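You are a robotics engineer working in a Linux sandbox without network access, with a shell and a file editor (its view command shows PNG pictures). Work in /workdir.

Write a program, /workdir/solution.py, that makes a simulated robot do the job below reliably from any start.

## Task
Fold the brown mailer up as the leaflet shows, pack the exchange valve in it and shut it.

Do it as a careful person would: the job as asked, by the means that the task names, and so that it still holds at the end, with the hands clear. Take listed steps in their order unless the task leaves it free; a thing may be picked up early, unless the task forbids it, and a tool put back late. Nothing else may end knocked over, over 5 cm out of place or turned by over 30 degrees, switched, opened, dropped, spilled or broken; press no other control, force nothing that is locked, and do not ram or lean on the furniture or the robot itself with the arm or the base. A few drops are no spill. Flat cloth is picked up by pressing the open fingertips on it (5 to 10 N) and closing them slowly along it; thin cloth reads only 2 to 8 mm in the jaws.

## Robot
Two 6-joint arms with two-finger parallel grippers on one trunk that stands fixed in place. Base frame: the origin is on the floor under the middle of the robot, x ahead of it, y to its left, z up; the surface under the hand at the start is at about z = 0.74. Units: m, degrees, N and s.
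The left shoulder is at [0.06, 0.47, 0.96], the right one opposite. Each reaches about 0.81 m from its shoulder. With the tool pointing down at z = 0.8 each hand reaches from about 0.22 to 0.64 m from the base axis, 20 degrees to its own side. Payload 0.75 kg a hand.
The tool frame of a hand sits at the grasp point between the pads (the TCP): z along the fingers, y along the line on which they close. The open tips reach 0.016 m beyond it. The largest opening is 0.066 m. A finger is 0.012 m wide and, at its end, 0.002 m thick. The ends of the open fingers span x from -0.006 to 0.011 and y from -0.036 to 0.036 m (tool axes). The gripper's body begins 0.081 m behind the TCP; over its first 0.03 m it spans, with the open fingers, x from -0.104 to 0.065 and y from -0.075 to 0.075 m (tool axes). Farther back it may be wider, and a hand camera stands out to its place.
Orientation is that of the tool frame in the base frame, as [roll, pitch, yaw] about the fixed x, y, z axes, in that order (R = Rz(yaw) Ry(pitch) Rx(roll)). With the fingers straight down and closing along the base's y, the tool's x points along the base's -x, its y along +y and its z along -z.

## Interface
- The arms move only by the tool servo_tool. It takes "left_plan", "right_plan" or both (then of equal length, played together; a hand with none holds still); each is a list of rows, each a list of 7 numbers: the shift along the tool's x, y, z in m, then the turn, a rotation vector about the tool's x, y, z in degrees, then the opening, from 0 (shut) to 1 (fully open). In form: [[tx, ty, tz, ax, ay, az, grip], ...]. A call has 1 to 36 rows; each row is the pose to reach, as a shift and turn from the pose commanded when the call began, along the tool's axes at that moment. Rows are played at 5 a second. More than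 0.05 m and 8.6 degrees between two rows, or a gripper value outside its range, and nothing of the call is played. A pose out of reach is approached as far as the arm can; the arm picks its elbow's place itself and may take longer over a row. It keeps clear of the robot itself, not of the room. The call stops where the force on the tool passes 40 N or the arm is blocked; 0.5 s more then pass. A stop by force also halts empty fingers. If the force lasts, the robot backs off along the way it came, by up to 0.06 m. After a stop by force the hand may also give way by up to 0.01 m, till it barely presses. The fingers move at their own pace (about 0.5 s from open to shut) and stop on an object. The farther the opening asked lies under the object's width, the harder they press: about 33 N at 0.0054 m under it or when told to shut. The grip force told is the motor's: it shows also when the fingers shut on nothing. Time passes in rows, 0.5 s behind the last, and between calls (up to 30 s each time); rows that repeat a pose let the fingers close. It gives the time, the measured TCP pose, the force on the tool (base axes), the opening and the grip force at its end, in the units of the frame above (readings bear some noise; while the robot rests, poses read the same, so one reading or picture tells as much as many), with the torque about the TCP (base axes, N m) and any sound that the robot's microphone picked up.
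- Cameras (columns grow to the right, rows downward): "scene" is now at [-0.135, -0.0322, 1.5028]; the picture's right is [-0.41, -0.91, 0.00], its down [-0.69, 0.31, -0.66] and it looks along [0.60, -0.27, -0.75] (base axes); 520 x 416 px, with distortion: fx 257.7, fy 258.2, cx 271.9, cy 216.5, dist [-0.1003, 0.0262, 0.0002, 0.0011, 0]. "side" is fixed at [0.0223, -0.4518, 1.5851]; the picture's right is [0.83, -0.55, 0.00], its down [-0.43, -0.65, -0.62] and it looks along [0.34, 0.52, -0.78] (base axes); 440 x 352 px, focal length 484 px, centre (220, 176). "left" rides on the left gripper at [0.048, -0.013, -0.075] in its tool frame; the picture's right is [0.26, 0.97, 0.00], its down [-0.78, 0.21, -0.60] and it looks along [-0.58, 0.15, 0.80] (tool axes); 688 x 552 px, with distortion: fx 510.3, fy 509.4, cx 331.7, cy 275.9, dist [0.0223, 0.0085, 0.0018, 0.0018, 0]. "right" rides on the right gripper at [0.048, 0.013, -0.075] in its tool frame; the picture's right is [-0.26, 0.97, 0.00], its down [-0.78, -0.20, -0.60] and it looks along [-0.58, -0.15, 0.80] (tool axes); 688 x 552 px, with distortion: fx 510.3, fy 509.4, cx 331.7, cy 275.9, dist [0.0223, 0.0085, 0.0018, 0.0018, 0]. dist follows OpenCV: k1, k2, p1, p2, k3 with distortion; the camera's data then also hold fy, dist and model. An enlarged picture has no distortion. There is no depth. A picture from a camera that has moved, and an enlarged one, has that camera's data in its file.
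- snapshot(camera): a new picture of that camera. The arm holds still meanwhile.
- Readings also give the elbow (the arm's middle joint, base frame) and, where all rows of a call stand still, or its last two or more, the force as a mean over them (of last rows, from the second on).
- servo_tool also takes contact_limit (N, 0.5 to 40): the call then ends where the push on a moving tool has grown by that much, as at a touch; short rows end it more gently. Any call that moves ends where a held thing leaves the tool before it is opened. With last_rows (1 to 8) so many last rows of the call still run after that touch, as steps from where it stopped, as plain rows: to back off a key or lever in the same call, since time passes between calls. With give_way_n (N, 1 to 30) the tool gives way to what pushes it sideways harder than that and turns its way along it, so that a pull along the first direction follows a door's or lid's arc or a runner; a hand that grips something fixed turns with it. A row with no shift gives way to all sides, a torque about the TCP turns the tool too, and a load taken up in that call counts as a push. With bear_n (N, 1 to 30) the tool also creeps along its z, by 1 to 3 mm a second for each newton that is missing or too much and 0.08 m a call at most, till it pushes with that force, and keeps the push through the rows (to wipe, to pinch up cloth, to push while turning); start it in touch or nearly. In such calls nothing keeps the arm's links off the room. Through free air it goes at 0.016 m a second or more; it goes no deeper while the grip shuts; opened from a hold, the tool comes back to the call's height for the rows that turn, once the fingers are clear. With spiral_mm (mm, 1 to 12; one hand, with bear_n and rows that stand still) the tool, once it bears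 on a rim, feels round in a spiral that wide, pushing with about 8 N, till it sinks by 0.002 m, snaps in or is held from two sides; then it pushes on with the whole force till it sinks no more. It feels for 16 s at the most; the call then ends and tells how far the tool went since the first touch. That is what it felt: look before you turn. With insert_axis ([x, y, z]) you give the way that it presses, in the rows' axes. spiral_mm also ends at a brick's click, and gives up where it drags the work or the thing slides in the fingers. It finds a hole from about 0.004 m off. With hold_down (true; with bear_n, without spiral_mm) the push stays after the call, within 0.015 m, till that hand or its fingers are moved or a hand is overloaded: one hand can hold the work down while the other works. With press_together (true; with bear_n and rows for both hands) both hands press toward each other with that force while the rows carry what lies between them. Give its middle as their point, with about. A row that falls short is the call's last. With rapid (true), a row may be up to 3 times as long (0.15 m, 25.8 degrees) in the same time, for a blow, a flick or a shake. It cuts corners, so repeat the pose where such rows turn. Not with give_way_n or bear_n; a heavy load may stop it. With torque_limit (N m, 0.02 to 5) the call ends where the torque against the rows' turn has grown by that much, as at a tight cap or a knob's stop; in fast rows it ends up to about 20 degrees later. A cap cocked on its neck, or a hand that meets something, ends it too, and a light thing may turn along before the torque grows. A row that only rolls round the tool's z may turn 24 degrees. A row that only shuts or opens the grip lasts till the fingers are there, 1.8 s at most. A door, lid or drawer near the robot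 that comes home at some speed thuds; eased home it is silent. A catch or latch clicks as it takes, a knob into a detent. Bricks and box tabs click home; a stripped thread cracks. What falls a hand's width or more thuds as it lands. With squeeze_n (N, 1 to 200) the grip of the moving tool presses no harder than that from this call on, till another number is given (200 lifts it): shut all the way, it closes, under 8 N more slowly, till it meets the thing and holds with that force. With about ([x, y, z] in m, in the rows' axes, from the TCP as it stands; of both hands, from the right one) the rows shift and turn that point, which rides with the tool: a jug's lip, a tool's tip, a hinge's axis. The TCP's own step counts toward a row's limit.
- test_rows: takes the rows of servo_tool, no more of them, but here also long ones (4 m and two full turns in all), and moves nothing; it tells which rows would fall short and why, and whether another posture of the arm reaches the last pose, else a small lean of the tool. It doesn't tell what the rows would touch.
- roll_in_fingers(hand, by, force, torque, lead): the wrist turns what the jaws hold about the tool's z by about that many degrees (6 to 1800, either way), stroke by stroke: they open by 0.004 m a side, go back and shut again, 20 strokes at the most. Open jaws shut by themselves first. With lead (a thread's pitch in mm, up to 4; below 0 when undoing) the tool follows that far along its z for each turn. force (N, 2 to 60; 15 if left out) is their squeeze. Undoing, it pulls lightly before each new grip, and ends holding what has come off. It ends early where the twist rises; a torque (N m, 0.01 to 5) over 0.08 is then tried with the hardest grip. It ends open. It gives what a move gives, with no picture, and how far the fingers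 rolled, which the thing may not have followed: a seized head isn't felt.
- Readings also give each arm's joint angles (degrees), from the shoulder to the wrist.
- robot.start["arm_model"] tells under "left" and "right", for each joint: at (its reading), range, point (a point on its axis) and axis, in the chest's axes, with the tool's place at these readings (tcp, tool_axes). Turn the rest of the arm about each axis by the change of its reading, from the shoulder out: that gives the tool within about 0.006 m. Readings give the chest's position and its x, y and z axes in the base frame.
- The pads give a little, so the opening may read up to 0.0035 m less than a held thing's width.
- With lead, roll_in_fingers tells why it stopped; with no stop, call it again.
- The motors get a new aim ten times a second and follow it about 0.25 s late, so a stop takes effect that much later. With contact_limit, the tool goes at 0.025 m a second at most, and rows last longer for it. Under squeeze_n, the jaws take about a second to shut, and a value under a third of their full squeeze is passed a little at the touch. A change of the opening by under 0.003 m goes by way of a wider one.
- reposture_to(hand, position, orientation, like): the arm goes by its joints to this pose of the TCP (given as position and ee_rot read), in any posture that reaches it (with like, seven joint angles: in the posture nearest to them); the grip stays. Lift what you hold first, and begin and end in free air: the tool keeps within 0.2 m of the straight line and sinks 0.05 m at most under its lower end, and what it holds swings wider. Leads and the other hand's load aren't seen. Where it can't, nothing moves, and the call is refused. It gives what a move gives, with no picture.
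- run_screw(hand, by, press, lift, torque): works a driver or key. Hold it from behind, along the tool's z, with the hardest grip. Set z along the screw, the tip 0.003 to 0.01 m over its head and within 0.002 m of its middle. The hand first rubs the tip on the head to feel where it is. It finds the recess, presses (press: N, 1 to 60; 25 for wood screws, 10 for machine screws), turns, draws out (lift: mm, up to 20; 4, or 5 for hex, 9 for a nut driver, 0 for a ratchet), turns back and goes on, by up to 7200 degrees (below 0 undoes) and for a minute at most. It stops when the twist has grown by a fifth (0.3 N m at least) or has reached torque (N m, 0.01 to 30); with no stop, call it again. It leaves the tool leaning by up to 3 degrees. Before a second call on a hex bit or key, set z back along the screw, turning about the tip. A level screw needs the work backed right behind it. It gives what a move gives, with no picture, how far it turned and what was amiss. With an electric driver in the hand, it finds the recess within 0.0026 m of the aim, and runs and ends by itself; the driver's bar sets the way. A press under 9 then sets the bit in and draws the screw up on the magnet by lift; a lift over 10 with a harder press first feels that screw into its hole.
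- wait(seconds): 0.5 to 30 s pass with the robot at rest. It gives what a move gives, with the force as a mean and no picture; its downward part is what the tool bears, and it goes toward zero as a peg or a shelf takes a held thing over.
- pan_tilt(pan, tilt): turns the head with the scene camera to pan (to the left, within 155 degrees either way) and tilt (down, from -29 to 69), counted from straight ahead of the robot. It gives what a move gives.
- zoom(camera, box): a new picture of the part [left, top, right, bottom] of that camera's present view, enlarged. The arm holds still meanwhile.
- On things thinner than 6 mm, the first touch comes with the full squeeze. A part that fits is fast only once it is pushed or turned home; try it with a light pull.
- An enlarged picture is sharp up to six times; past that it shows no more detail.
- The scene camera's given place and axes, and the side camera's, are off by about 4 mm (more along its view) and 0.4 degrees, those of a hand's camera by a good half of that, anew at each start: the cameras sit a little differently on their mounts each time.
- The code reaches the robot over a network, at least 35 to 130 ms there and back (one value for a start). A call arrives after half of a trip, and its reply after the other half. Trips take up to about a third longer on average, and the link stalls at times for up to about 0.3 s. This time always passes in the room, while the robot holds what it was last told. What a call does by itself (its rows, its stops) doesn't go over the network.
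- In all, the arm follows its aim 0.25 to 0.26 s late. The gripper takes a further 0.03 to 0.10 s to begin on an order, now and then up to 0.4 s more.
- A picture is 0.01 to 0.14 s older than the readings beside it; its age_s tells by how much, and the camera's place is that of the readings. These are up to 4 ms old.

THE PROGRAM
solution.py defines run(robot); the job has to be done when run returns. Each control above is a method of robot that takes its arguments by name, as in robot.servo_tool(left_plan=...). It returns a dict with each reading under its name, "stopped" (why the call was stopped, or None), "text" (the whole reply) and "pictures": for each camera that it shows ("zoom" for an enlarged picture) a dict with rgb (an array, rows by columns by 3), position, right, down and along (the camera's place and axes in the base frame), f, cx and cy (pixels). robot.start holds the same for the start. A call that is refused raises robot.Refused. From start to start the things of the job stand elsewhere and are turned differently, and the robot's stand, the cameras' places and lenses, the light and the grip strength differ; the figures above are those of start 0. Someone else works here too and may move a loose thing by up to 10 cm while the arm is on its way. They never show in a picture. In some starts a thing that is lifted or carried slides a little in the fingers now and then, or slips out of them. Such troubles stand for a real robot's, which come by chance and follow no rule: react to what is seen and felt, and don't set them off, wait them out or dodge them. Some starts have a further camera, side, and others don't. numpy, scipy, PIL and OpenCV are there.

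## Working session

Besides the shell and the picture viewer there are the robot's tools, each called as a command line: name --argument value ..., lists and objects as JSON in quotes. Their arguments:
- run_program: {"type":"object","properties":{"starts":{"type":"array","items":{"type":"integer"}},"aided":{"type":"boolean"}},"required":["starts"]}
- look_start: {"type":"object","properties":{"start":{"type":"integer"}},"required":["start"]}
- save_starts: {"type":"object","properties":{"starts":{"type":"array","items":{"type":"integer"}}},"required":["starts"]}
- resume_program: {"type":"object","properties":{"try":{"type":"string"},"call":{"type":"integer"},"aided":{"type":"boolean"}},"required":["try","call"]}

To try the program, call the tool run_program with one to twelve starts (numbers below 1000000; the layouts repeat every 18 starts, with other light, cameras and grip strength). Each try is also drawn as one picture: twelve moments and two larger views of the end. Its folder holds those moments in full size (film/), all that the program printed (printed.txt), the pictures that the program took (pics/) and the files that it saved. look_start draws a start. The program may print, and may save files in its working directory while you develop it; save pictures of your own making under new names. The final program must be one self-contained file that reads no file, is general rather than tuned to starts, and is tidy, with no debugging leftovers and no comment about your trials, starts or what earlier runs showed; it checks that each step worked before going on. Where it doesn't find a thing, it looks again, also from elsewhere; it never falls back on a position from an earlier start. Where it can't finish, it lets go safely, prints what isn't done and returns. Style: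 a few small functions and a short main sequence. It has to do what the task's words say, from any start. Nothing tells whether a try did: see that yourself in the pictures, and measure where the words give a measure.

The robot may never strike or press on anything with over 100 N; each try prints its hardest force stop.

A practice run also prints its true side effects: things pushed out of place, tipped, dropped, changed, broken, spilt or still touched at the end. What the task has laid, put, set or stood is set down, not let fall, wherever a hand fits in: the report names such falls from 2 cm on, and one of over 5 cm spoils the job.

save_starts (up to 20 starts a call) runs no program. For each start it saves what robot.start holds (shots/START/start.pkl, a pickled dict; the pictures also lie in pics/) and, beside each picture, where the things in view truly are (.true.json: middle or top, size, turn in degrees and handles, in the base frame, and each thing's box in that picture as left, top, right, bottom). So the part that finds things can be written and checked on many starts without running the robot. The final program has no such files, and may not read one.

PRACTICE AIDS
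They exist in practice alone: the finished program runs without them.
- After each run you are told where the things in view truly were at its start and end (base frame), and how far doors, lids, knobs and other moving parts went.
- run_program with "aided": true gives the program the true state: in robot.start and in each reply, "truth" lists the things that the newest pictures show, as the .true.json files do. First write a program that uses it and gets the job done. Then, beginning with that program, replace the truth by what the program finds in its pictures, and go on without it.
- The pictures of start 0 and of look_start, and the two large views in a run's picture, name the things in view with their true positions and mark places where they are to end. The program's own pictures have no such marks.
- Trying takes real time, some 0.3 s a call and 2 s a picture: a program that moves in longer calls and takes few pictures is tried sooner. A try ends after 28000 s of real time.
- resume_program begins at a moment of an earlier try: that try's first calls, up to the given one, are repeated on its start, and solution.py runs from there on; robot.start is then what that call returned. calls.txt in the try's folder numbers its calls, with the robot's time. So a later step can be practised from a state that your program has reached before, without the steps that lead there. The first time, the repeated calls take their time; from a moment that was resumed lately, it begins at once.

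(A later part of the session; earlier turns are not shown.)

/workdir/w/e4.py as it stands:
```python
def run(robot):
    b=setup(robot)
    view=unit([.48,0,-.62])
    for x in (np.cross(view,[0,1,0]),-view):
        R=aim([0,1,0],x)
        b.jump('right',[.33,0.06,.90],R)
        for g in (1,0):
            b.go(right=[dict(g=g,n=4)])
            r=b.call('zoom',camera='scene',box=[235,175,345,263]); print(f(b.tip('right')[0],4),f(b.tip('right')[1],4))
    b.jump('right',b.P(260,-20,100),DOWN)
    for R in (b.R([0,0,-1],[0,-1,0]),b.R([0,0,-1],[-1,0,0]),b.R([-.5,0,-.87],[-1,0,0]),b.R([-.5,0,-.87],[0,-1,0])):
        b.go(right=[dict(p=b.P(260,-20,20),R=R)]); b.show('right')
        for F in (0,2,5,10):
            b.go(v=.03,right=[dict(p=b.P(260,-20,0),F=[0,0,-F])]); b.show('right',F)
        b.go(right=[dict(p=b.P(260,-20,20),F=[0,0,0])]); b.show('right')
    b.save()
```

```bash
cd /workdir; cat solution.py | sed -n 960,1380p
```

```text
        spot, R = (s * blend(140, 134), blend(-77, -88), -6), tool(s, 54)
    return dict(p=carry(T, spot), R=R, force=T[:3, 2] * push)


def fold_ears(c, s):
    """Folds the two ears of one side far in, so that they spring back to square."""
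    hold_bottom(c, -s)
    for wall in ('back', 'front'):
        if c.angles[wall + ' ear', s] > 78:
            continue
        first = on_ear(c, wall, s, -50)
        enter(c, s, first['R'], flip=True)
        c.move({s: [{**first, 'by': vec(s * 60, 0, 70), 'grip': 0}, {**first, 'by': vec(s * 25, 0, 15)}, first]
                + [on_ear(c, wall, s, a, 1.5) for a in range(-32, 159, 10)]}, speed=100)
        c.call('wait', seconds=7)
        c.move({s: [on_ear(c, wall, s, a) for a in range(145, 69, -15)]
                + [dict(by=vec(s * 50, 0, 60)), dict(p=rest_place(s))]})
    let_go(c, -s)


def square_walls(c, s):
    """Pushes the walls up so that their ears sink below the side wall's top; the lid's wing stays clear of the side."""
    enter(c, s, tool(s, 35))
    back = [dict(p=(s * 175, 122, 135), grip=0), dict(p=(s * 118, 122, 125)), dict(p=(s * 118, 81, 125), speed=60),
            dict(rows=3), dict(p=(s * 118, 100, 125), speed=40), dict(p=(s * 180, 100, 135))]
    front = [dict(p=(s * 170, -105, 135)), dict(p=(s * 60, -105, 42)), dict(p=(s * 60, -76, 42), speed=60),
             dict(p=(s * 60, -64, 42), speed=15), dict(rows=3), dict(p=(s * 60, -75, 42), speed=30),
             dict(p=(s * 100, -100, 130))]
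    c.move({s: back + front + [dict(p=rest_place(s))]})


def lift_side(c, s):
    """Wedges a finger under the edge of a flat side and breaks the crease of its outer wall."""
    def at(a):
        return dict(p=carry(folded(('outer', s), {('outer', s): a}), (s * 197, -5, 0)) + off, force=(0, 0, 0))

    hold_bottom(c, -s, 18)
    off = push_edge(c, s, vec(s * 219, -5, 0), scoop(s, 45))
    c.move({s: [at(a) for a in range(3, 76, 4)] + [dict(rows=5)], -s: [dict(force=(0, 0, -18), rows=10)]})
    c.move({s: [at(a) for a in range(65, 19, -9)] + [dict(by=vec(s * 70, 0, 40)), dict(p=rest_place(s))]})
    let_go(c, -s)


def on_side(s, angles, r, R, push=0, gap=None):
    """A fingertip on an inner wall, r from its crease; with gap, the other finger is so far behind the outer wall."""
    T = folded(('inner', s), dict(zip(side_creases(s), angles)))
    p = carry(T, (s * (163 + r), -25, 0))
    grip = 0 if gap is None else min(JAWS, (gap + max(0, 99.8 - s * p[0])) / abs(R[0, 1]))
    return dict(p=p - corner(R, grip, (-s, 0, 0)), R=R, grip=grip, force=push * T[:3, 2])


def crease_side(c, s):
    """Pushes a side wall up and breaks the crease at its top.

    The finger starts close to that crease and draws away from it, so that the inner wall's crease is spared.
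    """
    R, (outer, top, inner) = scoop(s, 50), (c.angles[name] for name in side_creases(s))
    start = on_side(s, (max(3, outer - 10), top, inner), 44, R)
    hold_bottom(c, -s)
    square_walls(c, s)
    enter(c, s, R, flip=True)
    c.move({s: [{**start, 'by': vec(s * 50, 0, 15)}, {**start, 'speed': 60}]
            + [on_side(s, (a, top + 5, inner + 5), 40, R, 1.5) for a in np.linspace(outer, 90, 10)]})
    c.move({s: [on_side(s, (a, top, inner), r, R) for a, r in ((65, 38), (42, 32), (44, 7))]
            + [on_side(s, (a, 8, 12), 7, R, 1.5) for a in range(50, 91, 8)]
            + [on_side(s, (90, a, 14), r, R, 10) for a, r in np.linspace((16, 7), (72, 16), 8)]})
    c.move({s: [dict(by=vec(-s * 3, 0, -4), force=(-s * 5, 0, -12), rows=3),
                dict(force=(-s * 6, 0, -22), rows=3), dict(rows=2)]})
    c.call('wait', seconds=7)
    c.move({s: [FREE, dict(by=vec(s * 10, 0, 15), speed=60), dict(p=(s * 175, -25, 85), speed=80),
                dict(p=rest_place(s))]})
    let_go(c, -s)


def work_tabs_in(c, s):
    """Slides the pinch down the walls, then rocks it so that the inner wall goes down, until the tabs click."""
    c.clicked = False
    c.move({s: [dict(rows=3)]}, squeeze_n=14)
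    for force, down in ((13, 1), (19, 1), (19, 3), (19, 3)):
        if c.tips(s)[2, 3] > 20:
            c.move({s: [dict(force=(0, 0, -force), by=vec(0, 0, -down), rows=3)]})
    for again in (False, True, True, True):
        if again:
            c.move({s: [dict(rows=3), dict(R=scoop(s, 7, 4), force=(0, 0, -13), rows=6)]}, squeeze_n=12)
        c.move({s: [dict(force=(0, 0, -10), rows=5), dict(R=scoop(s, -7, 4), rows=6), dict(rows=3)]}, squeeze_n=200)
        if c.clicked:
            return


def roll_side(c, s):
    """Rolls the inner wall down between the fingers, pinches the two walls together and works the tabs home."""
    outer, top, inner = (c.angles[name] for name in side_creases(s))
    bend, R = top + inner, scoop(s, 15, 4)
    start = on_side(s, (outer - 14, 52, bend - 52), 35, R, gap=JAWS)
    way = [{**start, 'by': vec(s * 30, 0, 25)}, {**start, 'speed': 60}]
    way += [on_side(s, (outer - 14 + (104 - outer) * k, 52 + 12 * k, bend - 52), 35, R, 1.5, JAWS)
            for k in np.linspace(.2, 1, 5)]
    hold_bottom(c, -s)
    enter(c, s, scoop(s, -10, 4))
    c.move({s: way})
    way = []
    for a in np.linspace(bend + 20, 175, 12):
        top = np.interp(a, (76, 100, 155, 178), (66, 86, 86, 68))
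        way.append(on_side(s, (90, top, a - top), np.interp(a, (105, 150), (35, 45)),
                           scoop(s, np.interp(a, (90, 140), (15, 3)), 4), 3, np.interp(a, (105, 130), (25, 0))))
    grab(c, s, way + [dict(grip=0, by=vec(s * 2, 0, 1), rows=4)], 6, 21)
    work_tabs_in(c, s)
    c.move({s: [dict(p=(*c.aim(s)[:2, 3], c.tips(s)[2, 3]), force=(0, 0, 0), rows=3),
                dict(R=scoop(s, 0, 4), grip=20, rows=4), dict(rows=2)]})
    R = tool(s, 5, -8)
    p = vec(s * 91, -25, 62) - R[:, 0] * 2.5
    c.move({s: [dict(by=vec(0, 0, 75)), dict(p=p + (0, 0, 20), R=R, grip=0), dict(p=p, speed=40),
                dict(force=(0, 0, -25), rows=4), dict(rows=6)]})
    let_go(c, s)
    let_go(c, -s)


def on_valve(where, lean, back=0, up=0):
    """The right hand's pose with its fingers round the valve's middle, or that much to the back and above."""
    along = pose((where[0, 3], where[1, 3], 0), rz((heading(where) + 90) % 180 - 90))
    return along @ pose((0, back, up + 23), rx(lean)) @ pose((0, 0, -11), tool(RIGHT))


def take_valve(c, lean):
    """Grips the valve by its middle, having looked again from just above it; gives its place."""
    c.jump(RIGHT, c.box @ on_valve(find_valve(c), lean, up=115))
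    here = find_valve(c)
    c.move({RIGHT: [dict(T=on_valve(here, lean, up=100), grip=JAWS), dict(rows=2),
                    dict(T=on_valve(here, lean, up=45))]})
    c.move({RIGHT: [dict(T=on_valve(here, lean), speed=25)]}, contact_limit=18)
    grab(c, RIGHT, [dict(rows=2)], 31, 39)
    return here


def set_valve_aside(c):
    """Moves the valve out of the room that the blank and the right hand need."""
    here, there = take_valve(c, 0), np.linalg.inv(c.box) @ VALVE_ASIDE
    c.move({RIGHT: [dict(T=on_valve(here, 0, up=14), force=(0, 0, 3), speed=50), dict(T=on_valve(there, 0, up=14)),
                    dict(T=on_valve(there, 0), force=(0, 0, 0), speed=30), dict(rows=2)]})
    c.move({RIGHT: [dict(grip=JAWS, rows=4), dict(by=vec(0, 0, 130))]})
    c.jump(RIGHT, place(345, -290, -90) @ pose((0, 0, 200), tool(RIGHT, 25)))


def on_flap(c, s, angle, down=0):
    """A hand pinching one end of the tuck flap."""
    T = folded('flap', {**c.angles, 'flap': angle}) @ pose((s * 52, 253, CARD / 2), rx(-90) @ tool(s, 58))
    return dict(T=T, force=(0, 0, -down))


def take_flap(c, s):
    T = on_flap(c, s, c.angles['flap'])['T']
    enter(c, s, T[:3, :3], flip=True)
    grab(c, s, [dict(T=T @ pose((0, 0, -70)), grip=50), dict(T=T, speed=80)])
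    c.move({s: [on_flap(c, s, c.angles['flap'], 7)]})


def leave_flap(c, s):
    c.move({s: [FREE, dict(grip=25, rows=3), dict(T=c.aim(s) @ pose((0, 0, -70))), dict(p=rest_place(s))]})


def fold_flap(c, s):
    """Bends the tuck flap only so far that its spring will hold the lid shut."""
    c.move({s: [on_flap(c, s, a, np.interp(a, (0, 100), (8, 5))) for a in range(5, 101, 5)]})
    c.call('wait', seconds=3)
    c.move({s: [on_flap(c, s, a, 5) for a in range(94, 53, -5)]})
    c.angles['flap'] = 54


def fold_wing(c, s):
    """Bends a wing with a pinch, then squeezes it against the lid so that it springs back to square."""
    wing = ('wing', s)

    def held(a):
        return folded(wing, {**c.angles, wing: a}) @ pose((s * 111, 190, CARD / 2), rx(-90) @ tool(s, 78))

    def squeezed(a, push=0):
        p = carry(folded(wing, {wing: a}), (s * 124, 183, 0))
        grip = p[2] + np.interp(a, (100, 130), (14, -2))
        T = folded('lid', c.angles) @ pose(p - (0, 0, grip / 2), rx(-90) @ tool(s, 78))
        return dict(T=T, grip=grip, force=(-s * push * np.sin(np.radians(a)), 0, 0))

    T = held(c.angles[wing])
    enter(c, s, T[:3, :3], flip=True)
    grab(c, s, [dict(T=T @ pose((0, 0, -70)), grip=50), dict(T=T, speed=80)])
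    c.move({s: [dict(T=held(a)) for a in range(5, 106, 5)]})
    c.call('wait', seconds=3)
    c.move({s: [dict(T=held(a)) for a in range(99, 53, -5)]
            + [dict(grip=25, rows=3), dict(T=held(54) @ pose((0, 0, -45)))]})
    c.move({s: [{**squeezed(54), 'by': vec(s * 45, 0, 0)}] + [squeezed(a, 5) for a in range(52, 153, 5)],
            -s: [dict(rows=12), dict(force=(s * 3, 0, -7), rows=5)]}, speed=100)
    c.call('wait', seconds=7)
    away = [{**squeezed(90), 'grip': JAWS, 'by': vec(0, -6, 0), 'rows': 3}, dict(by=vec(s * 70, 0, 0))]
    c.move({s: [squeezed(a) for a in range(140, 109, -15)] + away + [dict(p=rest_place(s))],
            -s: [dict(force=(0, 0, -5), rows=3)]})


def pack(c):
    """Carries the valve low over the table to the box's side, then over the wall and down between the walls."""
    def at(back, up, **more):
        return dict(T=on_valve(np.eye(4), 13, back, up), **more)

    here = take_valve(c, 13)
    c.move({RIGHT: [dict(T=on_valve(here, 13, up=15), force=(0, 0, 3), speed=50)]})
    if here[0, 3] > 130:
        c.move({RIGHT: [dict(by=vec(max(0, 280 - here[0, 3]), 0, 0)), at(-22, 15, by=vec(280, 0, 0))]})
        look(c)
    c.move({RIGHT: [dict(by=vec(0, 0, 65)), at(-22, 80), at(-22, 35, speed=80), at(6, 12, speed=60),
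                    at(6, 3, force=(0, 0, 0), speed=20), dict(rows=2)]})
    c.move({RIGHT: [dict(grip=46, rows=4), at(-2, 40, speed=60), at(-35, 80), dict(p=rest_place(RIGHT))]})


def fold_lid_side(c, s):
    """One hand holds the tuck flap, and folds it if it is still flat; the other folds the wing."""
    take_flap(c, -s)
    if c.angles['flap'] < 40:
        fold_flap(c, -s)
    fold_wing(c, s)
    leave_flap(c, -s)


BACKSTOP = vec(55, 65.3, 45)


def on_lid(lid, flap, back=90):
    """A point on the outside of the tuck flap, and one on the lid near its front edge."""
    angles = {'back': back, 'lid': lid, 'flap': flap}
    return carry(folded('flap', angles), (10, 269, -1)), carry(folded('lid', angles), (10, 209, -1))


def fingers_at(point, finger, lean, grip, force=(0, 0, 0)):
    """The left hand, leaned to the front, with its front (-1) or its back (1) fingertip at a point."""
    R = tool(LEFT, 12, -lean)
    return dict(p=point - finger * R[:, 1] * grip / 2, R=R, grip=grip, force=force)


def tuck(c):
    """Leans the lid over by its flap, bends the flap in between the fingers and lowers it behind the front wall."""
    def led(lid, flap, push=0, pull=0, back=90):
        force = rx(back + lid + flap) @ (0, pull, push)
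        return fingers_at(on_lid(lid, flap, back)[0], -1, np.interp(lid, (50, 80), (22, 45)),
                          np.interp(lid, (50, 58), (48, 0)), force)

    def forked(lid, flap):
        low, high = on_lid(lid, flap)
        _, y, z = high - low
        return fingers_at(low, -1, np.degrees(np.arctan2(z, y)), np.hypot(y, z), rx(90 + lid) @ (0, -2.5, 1.5))

    lid = c.angles['lid']
    first = led(lid, c.angles['flap'] - 5, back=c.angles['back'])
    enter(c, LEFT, first['R'])
    c.move({LEFT: [{**first, 'p': (-130, first['p'][1], max(200, first['p'][2] + 60))}, {**first, 'by': vec(0, 0, 20)},
                   {**first, 'speed': 60}]})
    way = [led(max(lid, a), flap, push) for a, flap, push in ((4, 60, 1.5), (8, 74, 2.5), (12, 84, 3.5))]
    way += [led(a, flap, 3.8, np.sign(48 - lid)) for a, flap in np.linspace((max(lid, 12), 84), (48, 95), 9)[1:]]
    c.move({LEFT: way, RIGHT: [dict(rows=7), dict(p=BACKSTOP, rows=4)]}, speed=100)
    c.move({LEFT: [forked(a, flap) for a, flap in np.linspace((48, 95), (56, 111), 5)[1:]] + [dict(rows=2)],
            RIGHT: [dict(force=(0, -1.5, 0), rows=2)]}, speed=100)
    c.move({LEFT: [forked(a, 111) for a in range(58, 71, 3)]}, speed=60)
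    c.move({LEFT: [fingers_at(on_lid(70, 90)[1], 1, 36, 44, (0, 0, -2)),
                   fingers_at(on_lid(77, 90)[1], 1, 22, 48, (0, 0, -2))]}, speed=50)


def shut(c):
    """The right hand backs the box up; the left tucks the flap in, if it is not in, and presses the lid home."""
    def pressing(lid, grip, force):
        return fingers_at(on_lid(lid, 90)[1], 1, 22, grip, (0, 0, -force))

    enter(c, RIGHT, rz(min(28, -63 - heading(c.box))) @ tool(RIGHT, 52))
    c.move({RIGHT: [dict(p=BACKSTOP + (130, 30, 40), grip=0), dict(p=BACKSTOP + (0, 17, 0))]})
    if c.angles['lid'] > 60 and c.angles['flap'] > 80:
        enter(c, LEFT, tool(LEFT, 12, -22))
        c.move({LEFT: [{**pressing(35, 48, 0), 'by': vec(-100, 0, 30)}, pressing(45, 48, 0), pressing(60, 48, 0)]})
    else:
        tuck(c)
    c.move({LEFT: [pressing(83, 48, 2), pressing(91, 48, 4), {**pressing(91, 33, 5), 'rows': 4}],
            RIGHT: [FREE]}, speed=50)
    c.call('wait', seconds=10)
    c.move({LEFT: [{**pressing(90, 48, 0), 'rows': 4}, dict(by=vec(0, 0, 25), speed=40),
                   dict(by=vec(0, 0, 50)), dict(p=rest_place(LEFT))],
            RIGHT: [dict(by=vec(0, 15, 0), speed=50), dict(by=vec(130, 15, 40)), dict(p=rest_place(RIGHT))]})


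# ---------------------------------------------------------------- the job

# Where the mailer stands for each part of the work, and how far from there it may be.
FLAT_STAGE, WALL_STAGE, LID_STAGE = (place(306, 0, -90), 12), (WALL_PLACE, 40), (place(392, -3, -92), 22)
# A side's three creases when it is flat, lifted, creased, half rolled and latched.
SIDE_STATES = ((3, 3, 3), (35, 5, 5), (50, 52, 15), (50, 40, 65), (90, 90, 90))
# The lid and its flap: sprung back to various angles, partly tucked in, and shut.
LID_STATES = ((3, 55), (22, 57), (42, 58), (62, 58), (82, 58), (76, 98), (91, 89))


def centre(c, where, slack):
    """Slides the mailer to a place unless it is near there, or a half-folded side leaves nowhere to press."""
    for _ in range(2):
        if apart(c.box, where) > slack and not any(10 < c.angles['outer', s] < 80 for s in SIDES):
            drag(c, where)
            look(c)


def ensure(c, job, stage, step, done, tries=6):
    """Does a step, again if need be, until done() finds that it has worked."""
    for _ in range(tries):
        try:
            if stage:
                centre(c, *stage)
            step()
        except (Trouble, c.robot.Refused) as trouble:
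            print(f'{job}: {trouble}')
            withdraw(c)
        if done():
            return
    raise Trouble(f'could not {job}')


def fold(c, job, stage, step, goals):
    """Makes sure of a fold; goals gives, for each crease, the least angle that will do and the usual one."""
    def done():
        before, usual = {name: c.angles[name] for name in goals}, {name: goals[name][1] for name in goals}
        partly = [{**usual, name: before[name]} for name in goals if usual[name] > before[name] + 30]
        look(c, before, usual, *partly[:2 * (len(partly) > 1)])
        return all(c.angles[name] >= least for name, (least, _) in goals.items())

    ensure(c, job, stage, step, done)


def prepare(c):
    """Finds the blank, calibrates both arms on it and clears the room round it."""
    def valve_aside():
        look(c)
        find_valve(c)
        return np.linalg.norm((c.valve - VALVE_ASIDE)[:3, 3]) < 30

    survey(c)
    for s in SIDES:
        if not any(calibrate(c, s) for _ in range(3)):
            raise Trouble(f'could not calibrate the {NAME[s]} arm')
    ensure(c, 'set the valve aside', None, lambda: set_valve_aside(c), valve_aside)


def fold_walls(c):
    def back():
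        if c.angles['wing', LEFT] < 10:
            fold(c, 'lift a wing', FLAT_STAGE, lambda: raise_wing(c), {('wing', LEFT): (10, 26)})
        fold_back(c)

    fold(c, 'fold the back wall up', FLAT_STAGE, back,
         {'back': (72, 88), ('wing', LEFT): (-90, 2), **{('back ear', s): (-90, -28) for s in SIDES}})
    fold(c, 'lift the front wall', WALL_STAGE, lambda: raise_front(c),
         {'front': (35, 55), 'back': (60, 88), **{('back ear', s): (-90, -22) for s in SIDES}})
    fold(c, 'fold the front wall up', WALL_STAGE, lambda: fold_front(c),
         {'front': (74, 88), **{('front ear', s): (-90, -12) for s in SIDES}})
    for s in SIDES:
        fold(c, f'fold the {NAME[s]} ears in', (WALL_PLACE, 28), lambda: fold_ears(c, s),
             {('back ear', s): (72, 89), ('front ear', s): (72, 89), 'back': (60, 85), 'front': (55, 79)})


def fold_side(c, s):
    """Lifts, creases and rolls a side, each time going on from the state in which it is seen."""
    def step():
        outer, top, inner = (c.angles[name] for name in side_creases(s))
        if outer + top + inner < 8:     # Rolling takes nearly all of the wrist's turn, so the box has to stand square.
            centre(c, WALL_PLACE, 18)
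        (lift_side if outer < 15 else crease_side if outer + top + inner < 85 else roll_side)(c, s)

    def latched():
        around = {name: c.angles[name] for name in ('front', 'back', ('front ear', s), ('back ear', s))}
        look(c, *({**around, **dict(zip(side_creases(s), state))} for state in SIDE_STATES))
        return c.angles['outer', s] > 82 and c.angles['top', s] + c.angles['inner', s] > 160

    ensure(c, f'roll the {NAME[s]} side into its slots', WALL_STAGE, step, latched, tries=9)


def fold_sides(c):
    for s in SIDES:
        fold_side(c, s)


def pack_valve(c):
    def packed():
        look(c)
        valve = find_valve(c)
        return np.all(abs(carry(valve, block((-66, 66), (-25, 25), (0,)))) < (94, 60, 1))

    ensure(c, 'pack the valve', LID_STAGE, lambda: pack(c), packed)


def shut_lid(c):
    def closed():
        c.call('wait', seconds=5)
        c.angles['back'] = 90
        look(c, *({'lid': lid, 'flap': flap} for lid, flap in LID_STATES))
        return c.angles['lid'] > 83 and c.angles['flap'] > 72

    for s in SIDES:
        fold(c, f'fold the tuck flap and the {NAME[s]} wing', LID_STAGE, lambda: fold_lid_side(c, s),
             {'flap': (40, 54), ('wing', s): (80, 92)})
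    ensure(c, 'shut the lid', LID_STAGE, lambda: shut(c), closed)


JOB = (('making ready', prepare), ('folding the walls and ears', fold_walls), ('rolling the sides', fold_sides),
       ('packing the valve', pack_valve), ('shutting the lid', shut_lid))


def run(robot):
    c = Cell(robot)
    for number, (_, part) in enumerate(JOB):
        try:
            part(c)
        except (Trouble, robot.Refused) as trouble:
            withdraw(c)
            print(f'Stopped: {trouble}. Not done:', ', '.join(name for name, _ in JOB[number:]))
            return
    print('The mailer is folded, packed and shut.')
```

```bash
cd /workdir; cat w/zs.py; cat w/ends.py; python w/zs.py 091_start81 270 330; ls runs/091_start81/pics | tail -20; python w/ends.py 091
```

```text
import sys,glob
from PIL import Image,ImageDraw
d,a,b=sys.argv[1],int(sys.argv[2]),int(sys.argv[3])
calls=[l.split() for l in open(f'runs/{d}/calls.txt')]
z=[c for c in calls if c[3]=='zoom']
fs=sorted(glob.glob(f'runs/{d}/pics/*zoom.png'))
assert len(z)==len(fs),(len(z),len(fs))
sel=[(c,f) for c,f in zip(z,fs) if a<=int(c[0])<=b]
W,H=480,384;cols=3
out=Image.new('RGB',(W*cols,H*((len(sel)+cols-1)//cols)))
for i,(c,f) in enumerate(sel):
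    im=Image.open(f).convert('RGB').resize((W,H),Image.LANCZOS)
    ImageDraw.Draw(im).text((4,4),f'{c[0]} {c[1]} {f.split("/")[-1]}',fill=(255,0,0))
    out.paste(im,((i%cols)*W,(i//cols)*H))
out.save('w/zs.png')
import sys,glob
from PIL import Image,ImageDraw
run=sys.argv[1]
ds=sorted(glob.glob(f'runs/{run}_start*'),key=lambda d:int(d.split('start')[1]))
W,H=400,320
n=len(ds); cols=4
out=Image.new('RGB',(W*cols,H*((n+cols-1)//cols)))
for i,d in enumerate(ds):
    f=sorted(glob.glob(d+'/pics/*zoom.png'))[-1]
    im=Image.open(f).convert('RGB'); w,h=im.size
    im=im.crop((int(w*.25),int(h*.42),int(w*.75),int(h*.92))).resize((W,H),Image.LANCZOS)
    ImageDraw.Draw(im).text((4,4),d.split('/')[1],fill=(255,255,0))
    out.paste(im,((i%cols)*W,(i//cols)*H))
out.save(f'w/ends_{run}.png')
312_zoom.json
312_zoom.png
313_zoom.json
313_zoom.png
315_zoom.json
315_zoom.png
321_zoom.json
321_zoom.png
324_zoom.json
324_zoom.png
325_zoom.json
325_zoom.png
343_zoom.json
343_zoom.png
357_zoom.json
357_zoom.png
370_zoom.json
370_zoom.png
384_zoom.json
384_zoom.png
```

View /workdir/w/zs.png

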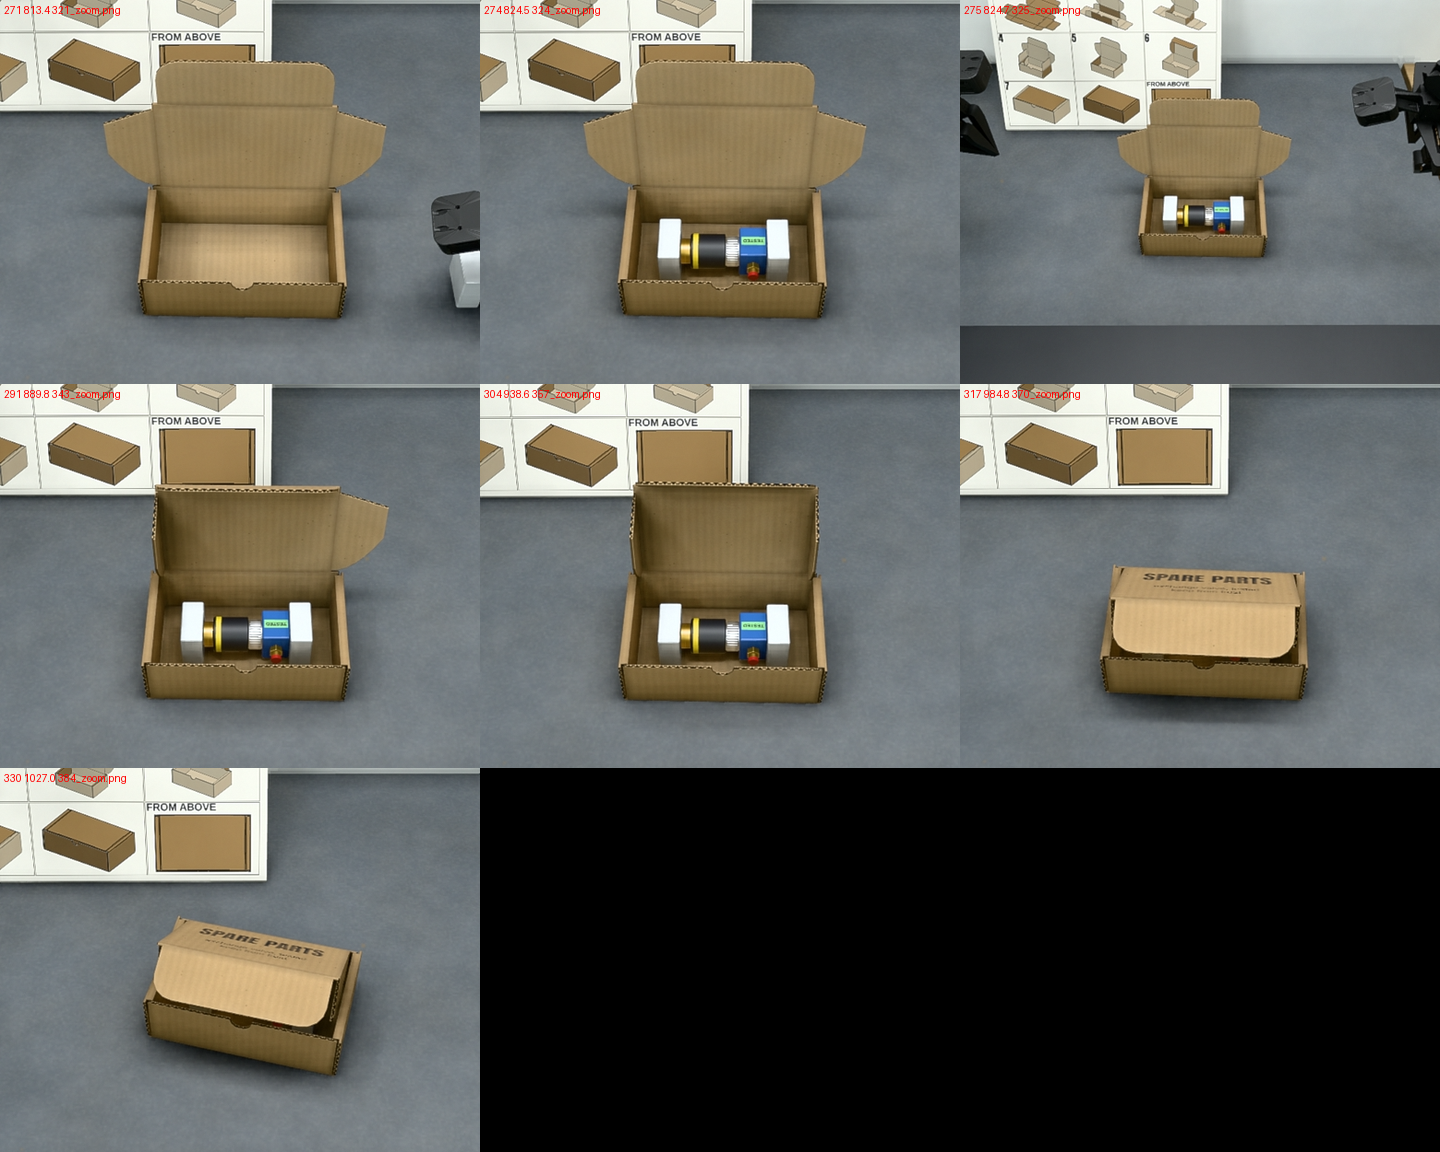

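View /workdir/w/ends_091.png

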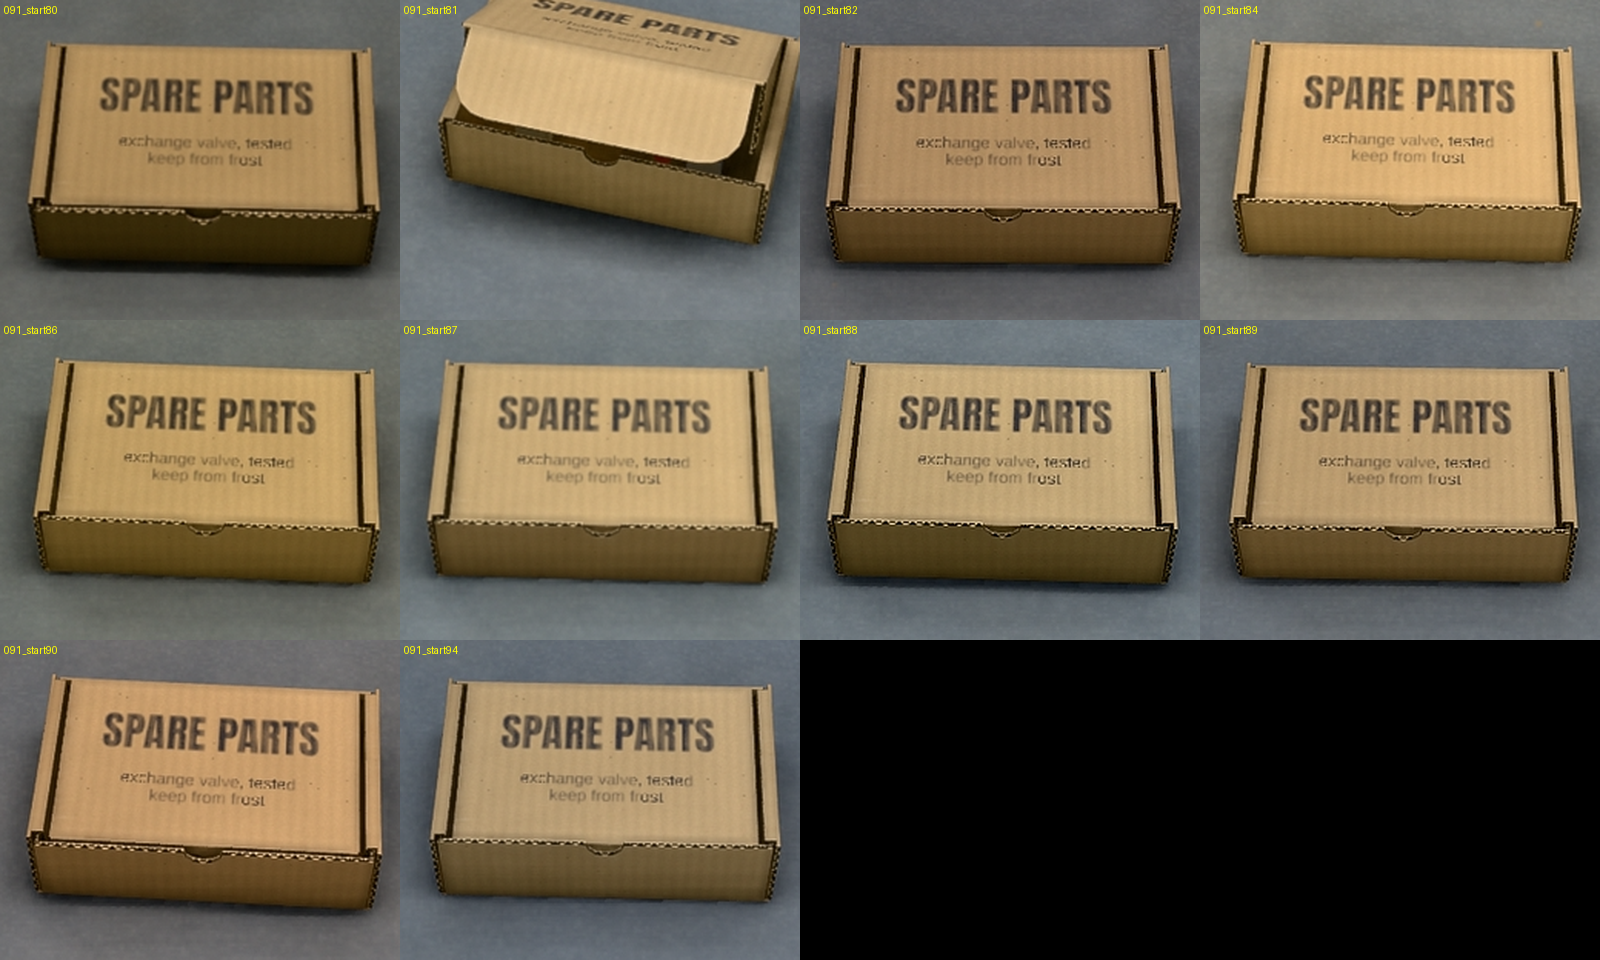

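View /workdir/runs/091_start81/film.png

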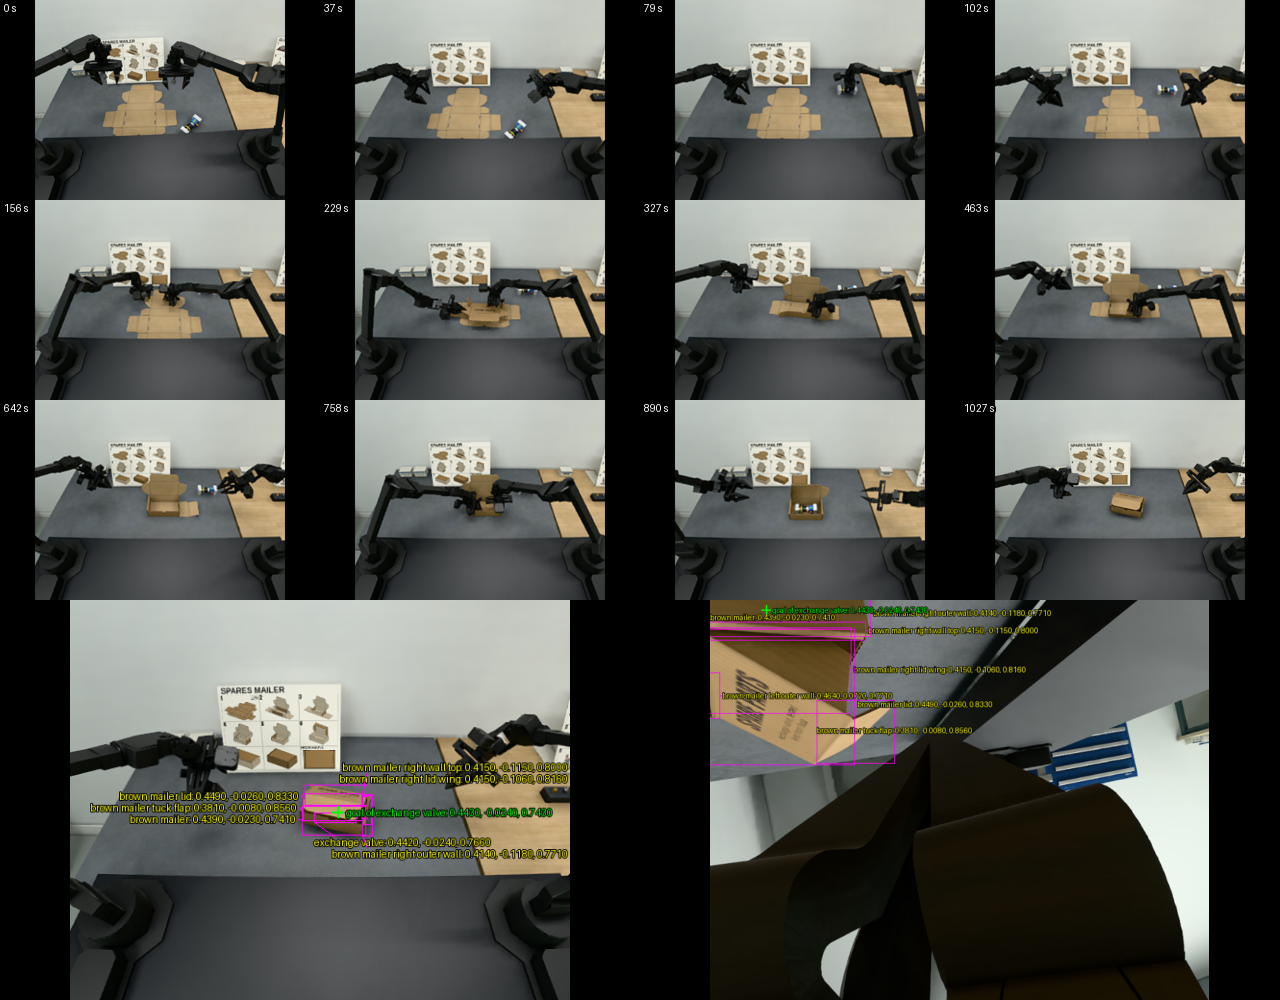

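```bash
cd /workdir; ls w | head -100; cat p/dev.py; cat p/e4.py; cat mk; cat runs/091_start81/pics/384_zoom.json; ls runs/091_start81/pics | head -12
```

```text
a.png
b.png
blank.pkl
c4.py
cal1.py
cal2.py
calsel.py
clear.py
d1.txt
d2.txt
data.py
dry.py
e1.py
e2.py
e3.py
e4.py
e5.py
e6.py
e7.py
e8.py
e9.py
ends.py
ends_085.png
ends_086.png
ends_088.png
ends_088s.png
ends_091.png
fit.py
fr.py
fr2.py
leaf.png
lib.py
lib2.py
lib3.py
m1.py
m2.py
margin.py
poses.pkl
poses62.pkl
pr.sh
scenes0.png
scenes1.png
scenes2.png
set4.pkl
set4.py
st.py
st2.py
t.py
t1.py
t2.py
t3.py
t4.py
t7.py
t8.py
top.py
v1.py
v10.py
v11.py
v12.py
v13.py
v14.py
v2.py
v3.py
v4.py
v5.py
v6.py
v7.py
v8.py
v9.py
vis.py
z.py
zs.png
zs.py
zs2.png


# ---- dev only
import pickle,base64,os,time
def f(v,n=0):
    v=np.round(np.array(v,float),n); return (v.astype(int) if n==0 else v).tolist()
TN={'front':'front wall','back':'back wall','lid':'lid','flap':'tuck flap'}
for s_ in SIDES:
    for k_,n_ in (('front ear','front ear'),('back ear','back ear'),('outer','outer wall'),('top','wall top'),('inner','inner wall'),('wing','lid wing')): TN[k_,s_]=NAME[s_]+' '+n_
SHORT={k:(k if isinstance(k,str) else NAME[k[1]][0].upper()+''.join(w[0] for w in k[0].split())) for k in TN}
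_print=print; LOUD=False; HELP=False
def note(*a):
    with open('log.txt','a') as o: _print(*a,file=o)
    if LOUD: _print(*a)
def print(*a):
    note('!!',*a)
    if not LOUD: _print(*a)
_call=Cell.call
def keep(c,r=None):
    with open('states.pkl','ab') as o: pickle.dump((c.n,pickle.dumps(({s:vars(a) for s,a in c.arms.items()},{k:v for k,v in vars(c).items() if k not in('robot','reading','arms','overview')})),r),o)
def call_(self,control,**a):
    r=_call(self,control,**a); self.n=getattr(self,'n',0)+1
    if 'truth' in r:
        old=getattr(self,'truth',{}); self.truth={**old,**{t['name'].replace('brown mailer ',''):t for t in r['truth']}}; self.seen={t['name'].replace('brown mailer ','') for t in r['truth']}
        for k in('brown mailer','exchange valve'):
            if k in old and np.linalg.norm(np.subtract(old[k]['centre'],self.truth[k]['centre']))>.015: note('   [%d %s %s moved %s>%s yaw %s tilt %s]'%(self.n,control,k,old[k]['centre'],self.truth[k]['centre'],self.truth[k]['yaw'],self.truth[k]['tilt']))
    for l in r.get('text','').split('\n'):
        if l.startswith('heard') or 'short' in l: note('   [%d %s]'%(self.n,l[:150]))
    if r.get('stopped'): note('   [%d stop: %s]'%(self.n,r['stopped'][:110]))
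    keep(self,{k:v for k,v in r.items() if k not in('pictures','truth','text')})
    return r
Cell.call=call_
LAST={}
def restore(robot):
    r=robot.start; key=vec(*r['left_position'],*r['right_position'],r['time_s']/1000)
    name,_,blob=min(RESUME,key=lambda e:np.abs(key-e[1]).sum()); note('resume',name)
    c=Cell(robot); arms,rest=pickle.loads(base64.b64decode(blob)); rest['name']=name
    for s in SIDES: vars(c.arms[s]).update(arms[s])
    vars(c).update(rest); c.overview=zoom(c,OVERVIEW); tell(c,'resumed'); return c
def true_state(c):
    t=c.truth; m=t['brown mailer']; yaw=m['yaw']
    if 'left outer wall' in c.seen and 'right outer wall' in c.seen:
        d=np.subtract(t['right outer wall']['centre'],t['left outer wall']['centre']); y=np.degrees(np.arctan2(d[1],d[0]))
        if abs(y-yaw)<1.5: yaw=y
    return (1000*m['centre'][0],1000*m['centre'][1],yaw),{k:t[n]['now'] for k,n in TN.items() if n in t}
def xyyaw(T): return vec(T[0,3],T[1,3],heading(T))
def started(c):
    if hasattr(c,'truth'): c.W=c.box@np.linalg.inv(place(*true_state(c)[0])); note('start',f(xyyaw(c.box),1),'true',f(true_state(c)[0],1))
def off(c): return f(xyyaw(np.linalg.inv(c.box)@c.W@place(*true_state(c)[0])),1)
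def tell(c,tag='',hands=()):
    if not hasattr(c,'W'): return note(c.n,tag,*['|%s err%s w%.1f'%(NAME[h][0],f(c.tips(h)[:3,3]-c.aim(h)[:3,3]),c.width(h)) for h in hands])
    p,a=true_state(c); m=c.truth['brown mailer']
    s='%d %s off%s%s %s'%(c.n,tag,off(c),' tilt%s'%m['tilt'] if m['tilt'] else '',' '.join('%s%s%d'%(SHORT[k],'=' if TN[k] in c.seen else '~',round(v)) for k,v in a.items() if abs(v-LAST.get(k,0))>1.4))
    LAST.update({k:v for k,v in a.items() if abs(v-LAST.get(k,0))>1.4})
    for h in hands: s+=' |%s err%s F%s w%.1f'%(NAME[h][0],f(c.tips(h)[:3,3]-c.aim(h)[:3,3]),f(c.box[:3,:3].T@c.reading[NAME[h]+'_force']),c.width(h))
    note(s.replace(', ',','))
_look=look
def look(c,*guesses):
    before=c.box,dict(c.angles)
    try: _look(c,*guesses); bad=False
    except Trouble as e:
        if not(HELP and hasattr(c,'W')): raise
        bad=True; note('VISION LOST',e)
    with open('looks.pkl','ab') as o: pickle.dump(dict(n=c.n,before=before,guesses=guesses,after=(c.box,c.angles),head=c.head,W=getattr(c,'W',None),true=true_state(c) if hasattr(c,'W') else None,seen=getattr(c,'seen',None)),o)
    if not hasattr(c,'W'): return note(c.n,'look',f(xyyaw(c.box),1),' '.join('%s=%d'%(SHORT[k],v) for k,v in c.angles.items() if abs(v)>3))
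    p,a=true_state(c); err={k:c.angles[k]-a[k] for k in a}
    tell(c,'LOOK %s q%.2f {%s}'%(f(p),c.quality,' '.join('%s%s%+d'%(SHORT[k],'' if TN[k] in c.seen else '~',round(v)) for k,v in err.items() if abs(v)>3.5)))
    if np.abs(off(c)).max()>4 or any(abs(v)>15 and TN[k] in c.seen and k[0] not in('top','inner') for k,v in err.items()): note('VISION OFF')
    if HELP and(bad or np.abs(off(c)).max()>4 or any(abs(v)>15 and TN[k] in c.seen and k[0] not in('top','inner') for k,v in err.items())):
        note('VISION FAIL, truth used'); c.box=c.W@place(*p); c.angles={**c.angles,**{k:v for k,v in a.items() if TN[k] in c.seen or bad}}
    keep(c)
_agreement=agreement
def agreement(*a):
    Cell.quality=_agreement(*a); return Cell.quality
def trace(c,ways,every=2,speed=150,hands=None,side=None):
    rows={s:c.steps(s,w,speed) for s,w in ways.items()}; n=max(map(len,rows.values()))
    for i in range(0,n,every):
        c.move({s:[dict(T=T,grip=g,force=F,speed=1e4) for T,g,F in (r+r[-1:]*n)[i:min(n,i+every)]] for s,r in rows.items()})
        fine(c,-side,'r%d'%(i+every),side) if side else tell(c,'r%d'%(i+every),hands or list(ways))
def fine(c,h,tag='',s=None):
    s=s or h
    if not hasattr(c,'W'): return tell(c,tag,[h])
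    a=true_state(c)[1]; T=folded(('inner',s),a); p=carry(T,(s*222.3,0,1.5))
    note(('%d %s o%.0f t%.0f i%.0f tab x%.1f z%.1f f%.0f b%.0f ears %.0f %.0f w%.1f tips%s F%s off%s %s'%(c.n,tag,a['outer',s],a['top',s],a['inner',s],s*p[0],p[2],a['front'],a['back'],a['front ear',s],a['back ear',s],c.width(h),f(c.tips(h)[:3,3]),f(c.box[:3,:3].T@c.reading[NAME[h]+'_force']),off(c),'' if TN['inner',s] in c.seen else 'UNSEEN')).replace(', ',','))


_run=run
def run(robot):
    import traceback
    try: _run(robot)
    except Exception: note(traceback.format_exc()); _print('crash, see log')
#!/bin/bash
# mk file.py [rundir call]...
cd /workdir; cat p/a_base.py p/b_*.py p/dev.py p/c_steps.py p/d_main.py "$1" > solution.py; shift
if [ -n "$1" ]; then python - "$@" >> solution.py <<'P'
import pickle,base64,glob,sys
out=[]
for d,n in zip(sys.argv[1::2],sys.argv[2::2]):
    o=open(glob.glob('runs/'+d)[0]+'/states.pkl','rb'); S={}; R={}
    try:
        while 1:
            k,s,r=pickle.load(o); S[k]=s
            if r and 'left_position' in r: R[k]=r
    except EOFError: pass
    n=int(n); r=R[max(k for k in R if k<=n)]
    out.append((d+':'+str(n),list(r['left_position'])+list(r['right_position'])+[r['time_s']/1000],base64.b64encode(S[n])))
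print('RESUME=',out)
P
fi
python -m py_compile solution.py
{"position": [-0.1311, -0.0002, 1.4985], "right": [-0.0019, -1.0, 0.0], "down": [-0.7881, 0.0015, -0.6155], "along": [0.6155, -0.0012, -0.7881], "f": 961.4, "cx": 259.9, "cy": 242.5, "age_s": 0.043}000_left.json
000_left.png
000_right.json
000_right.png
000_scene.json
000_scene.png
000_side.json
000_side.png
005_zoom.json
005_zoom.png
006_zoom.json
006_zoom.png
```

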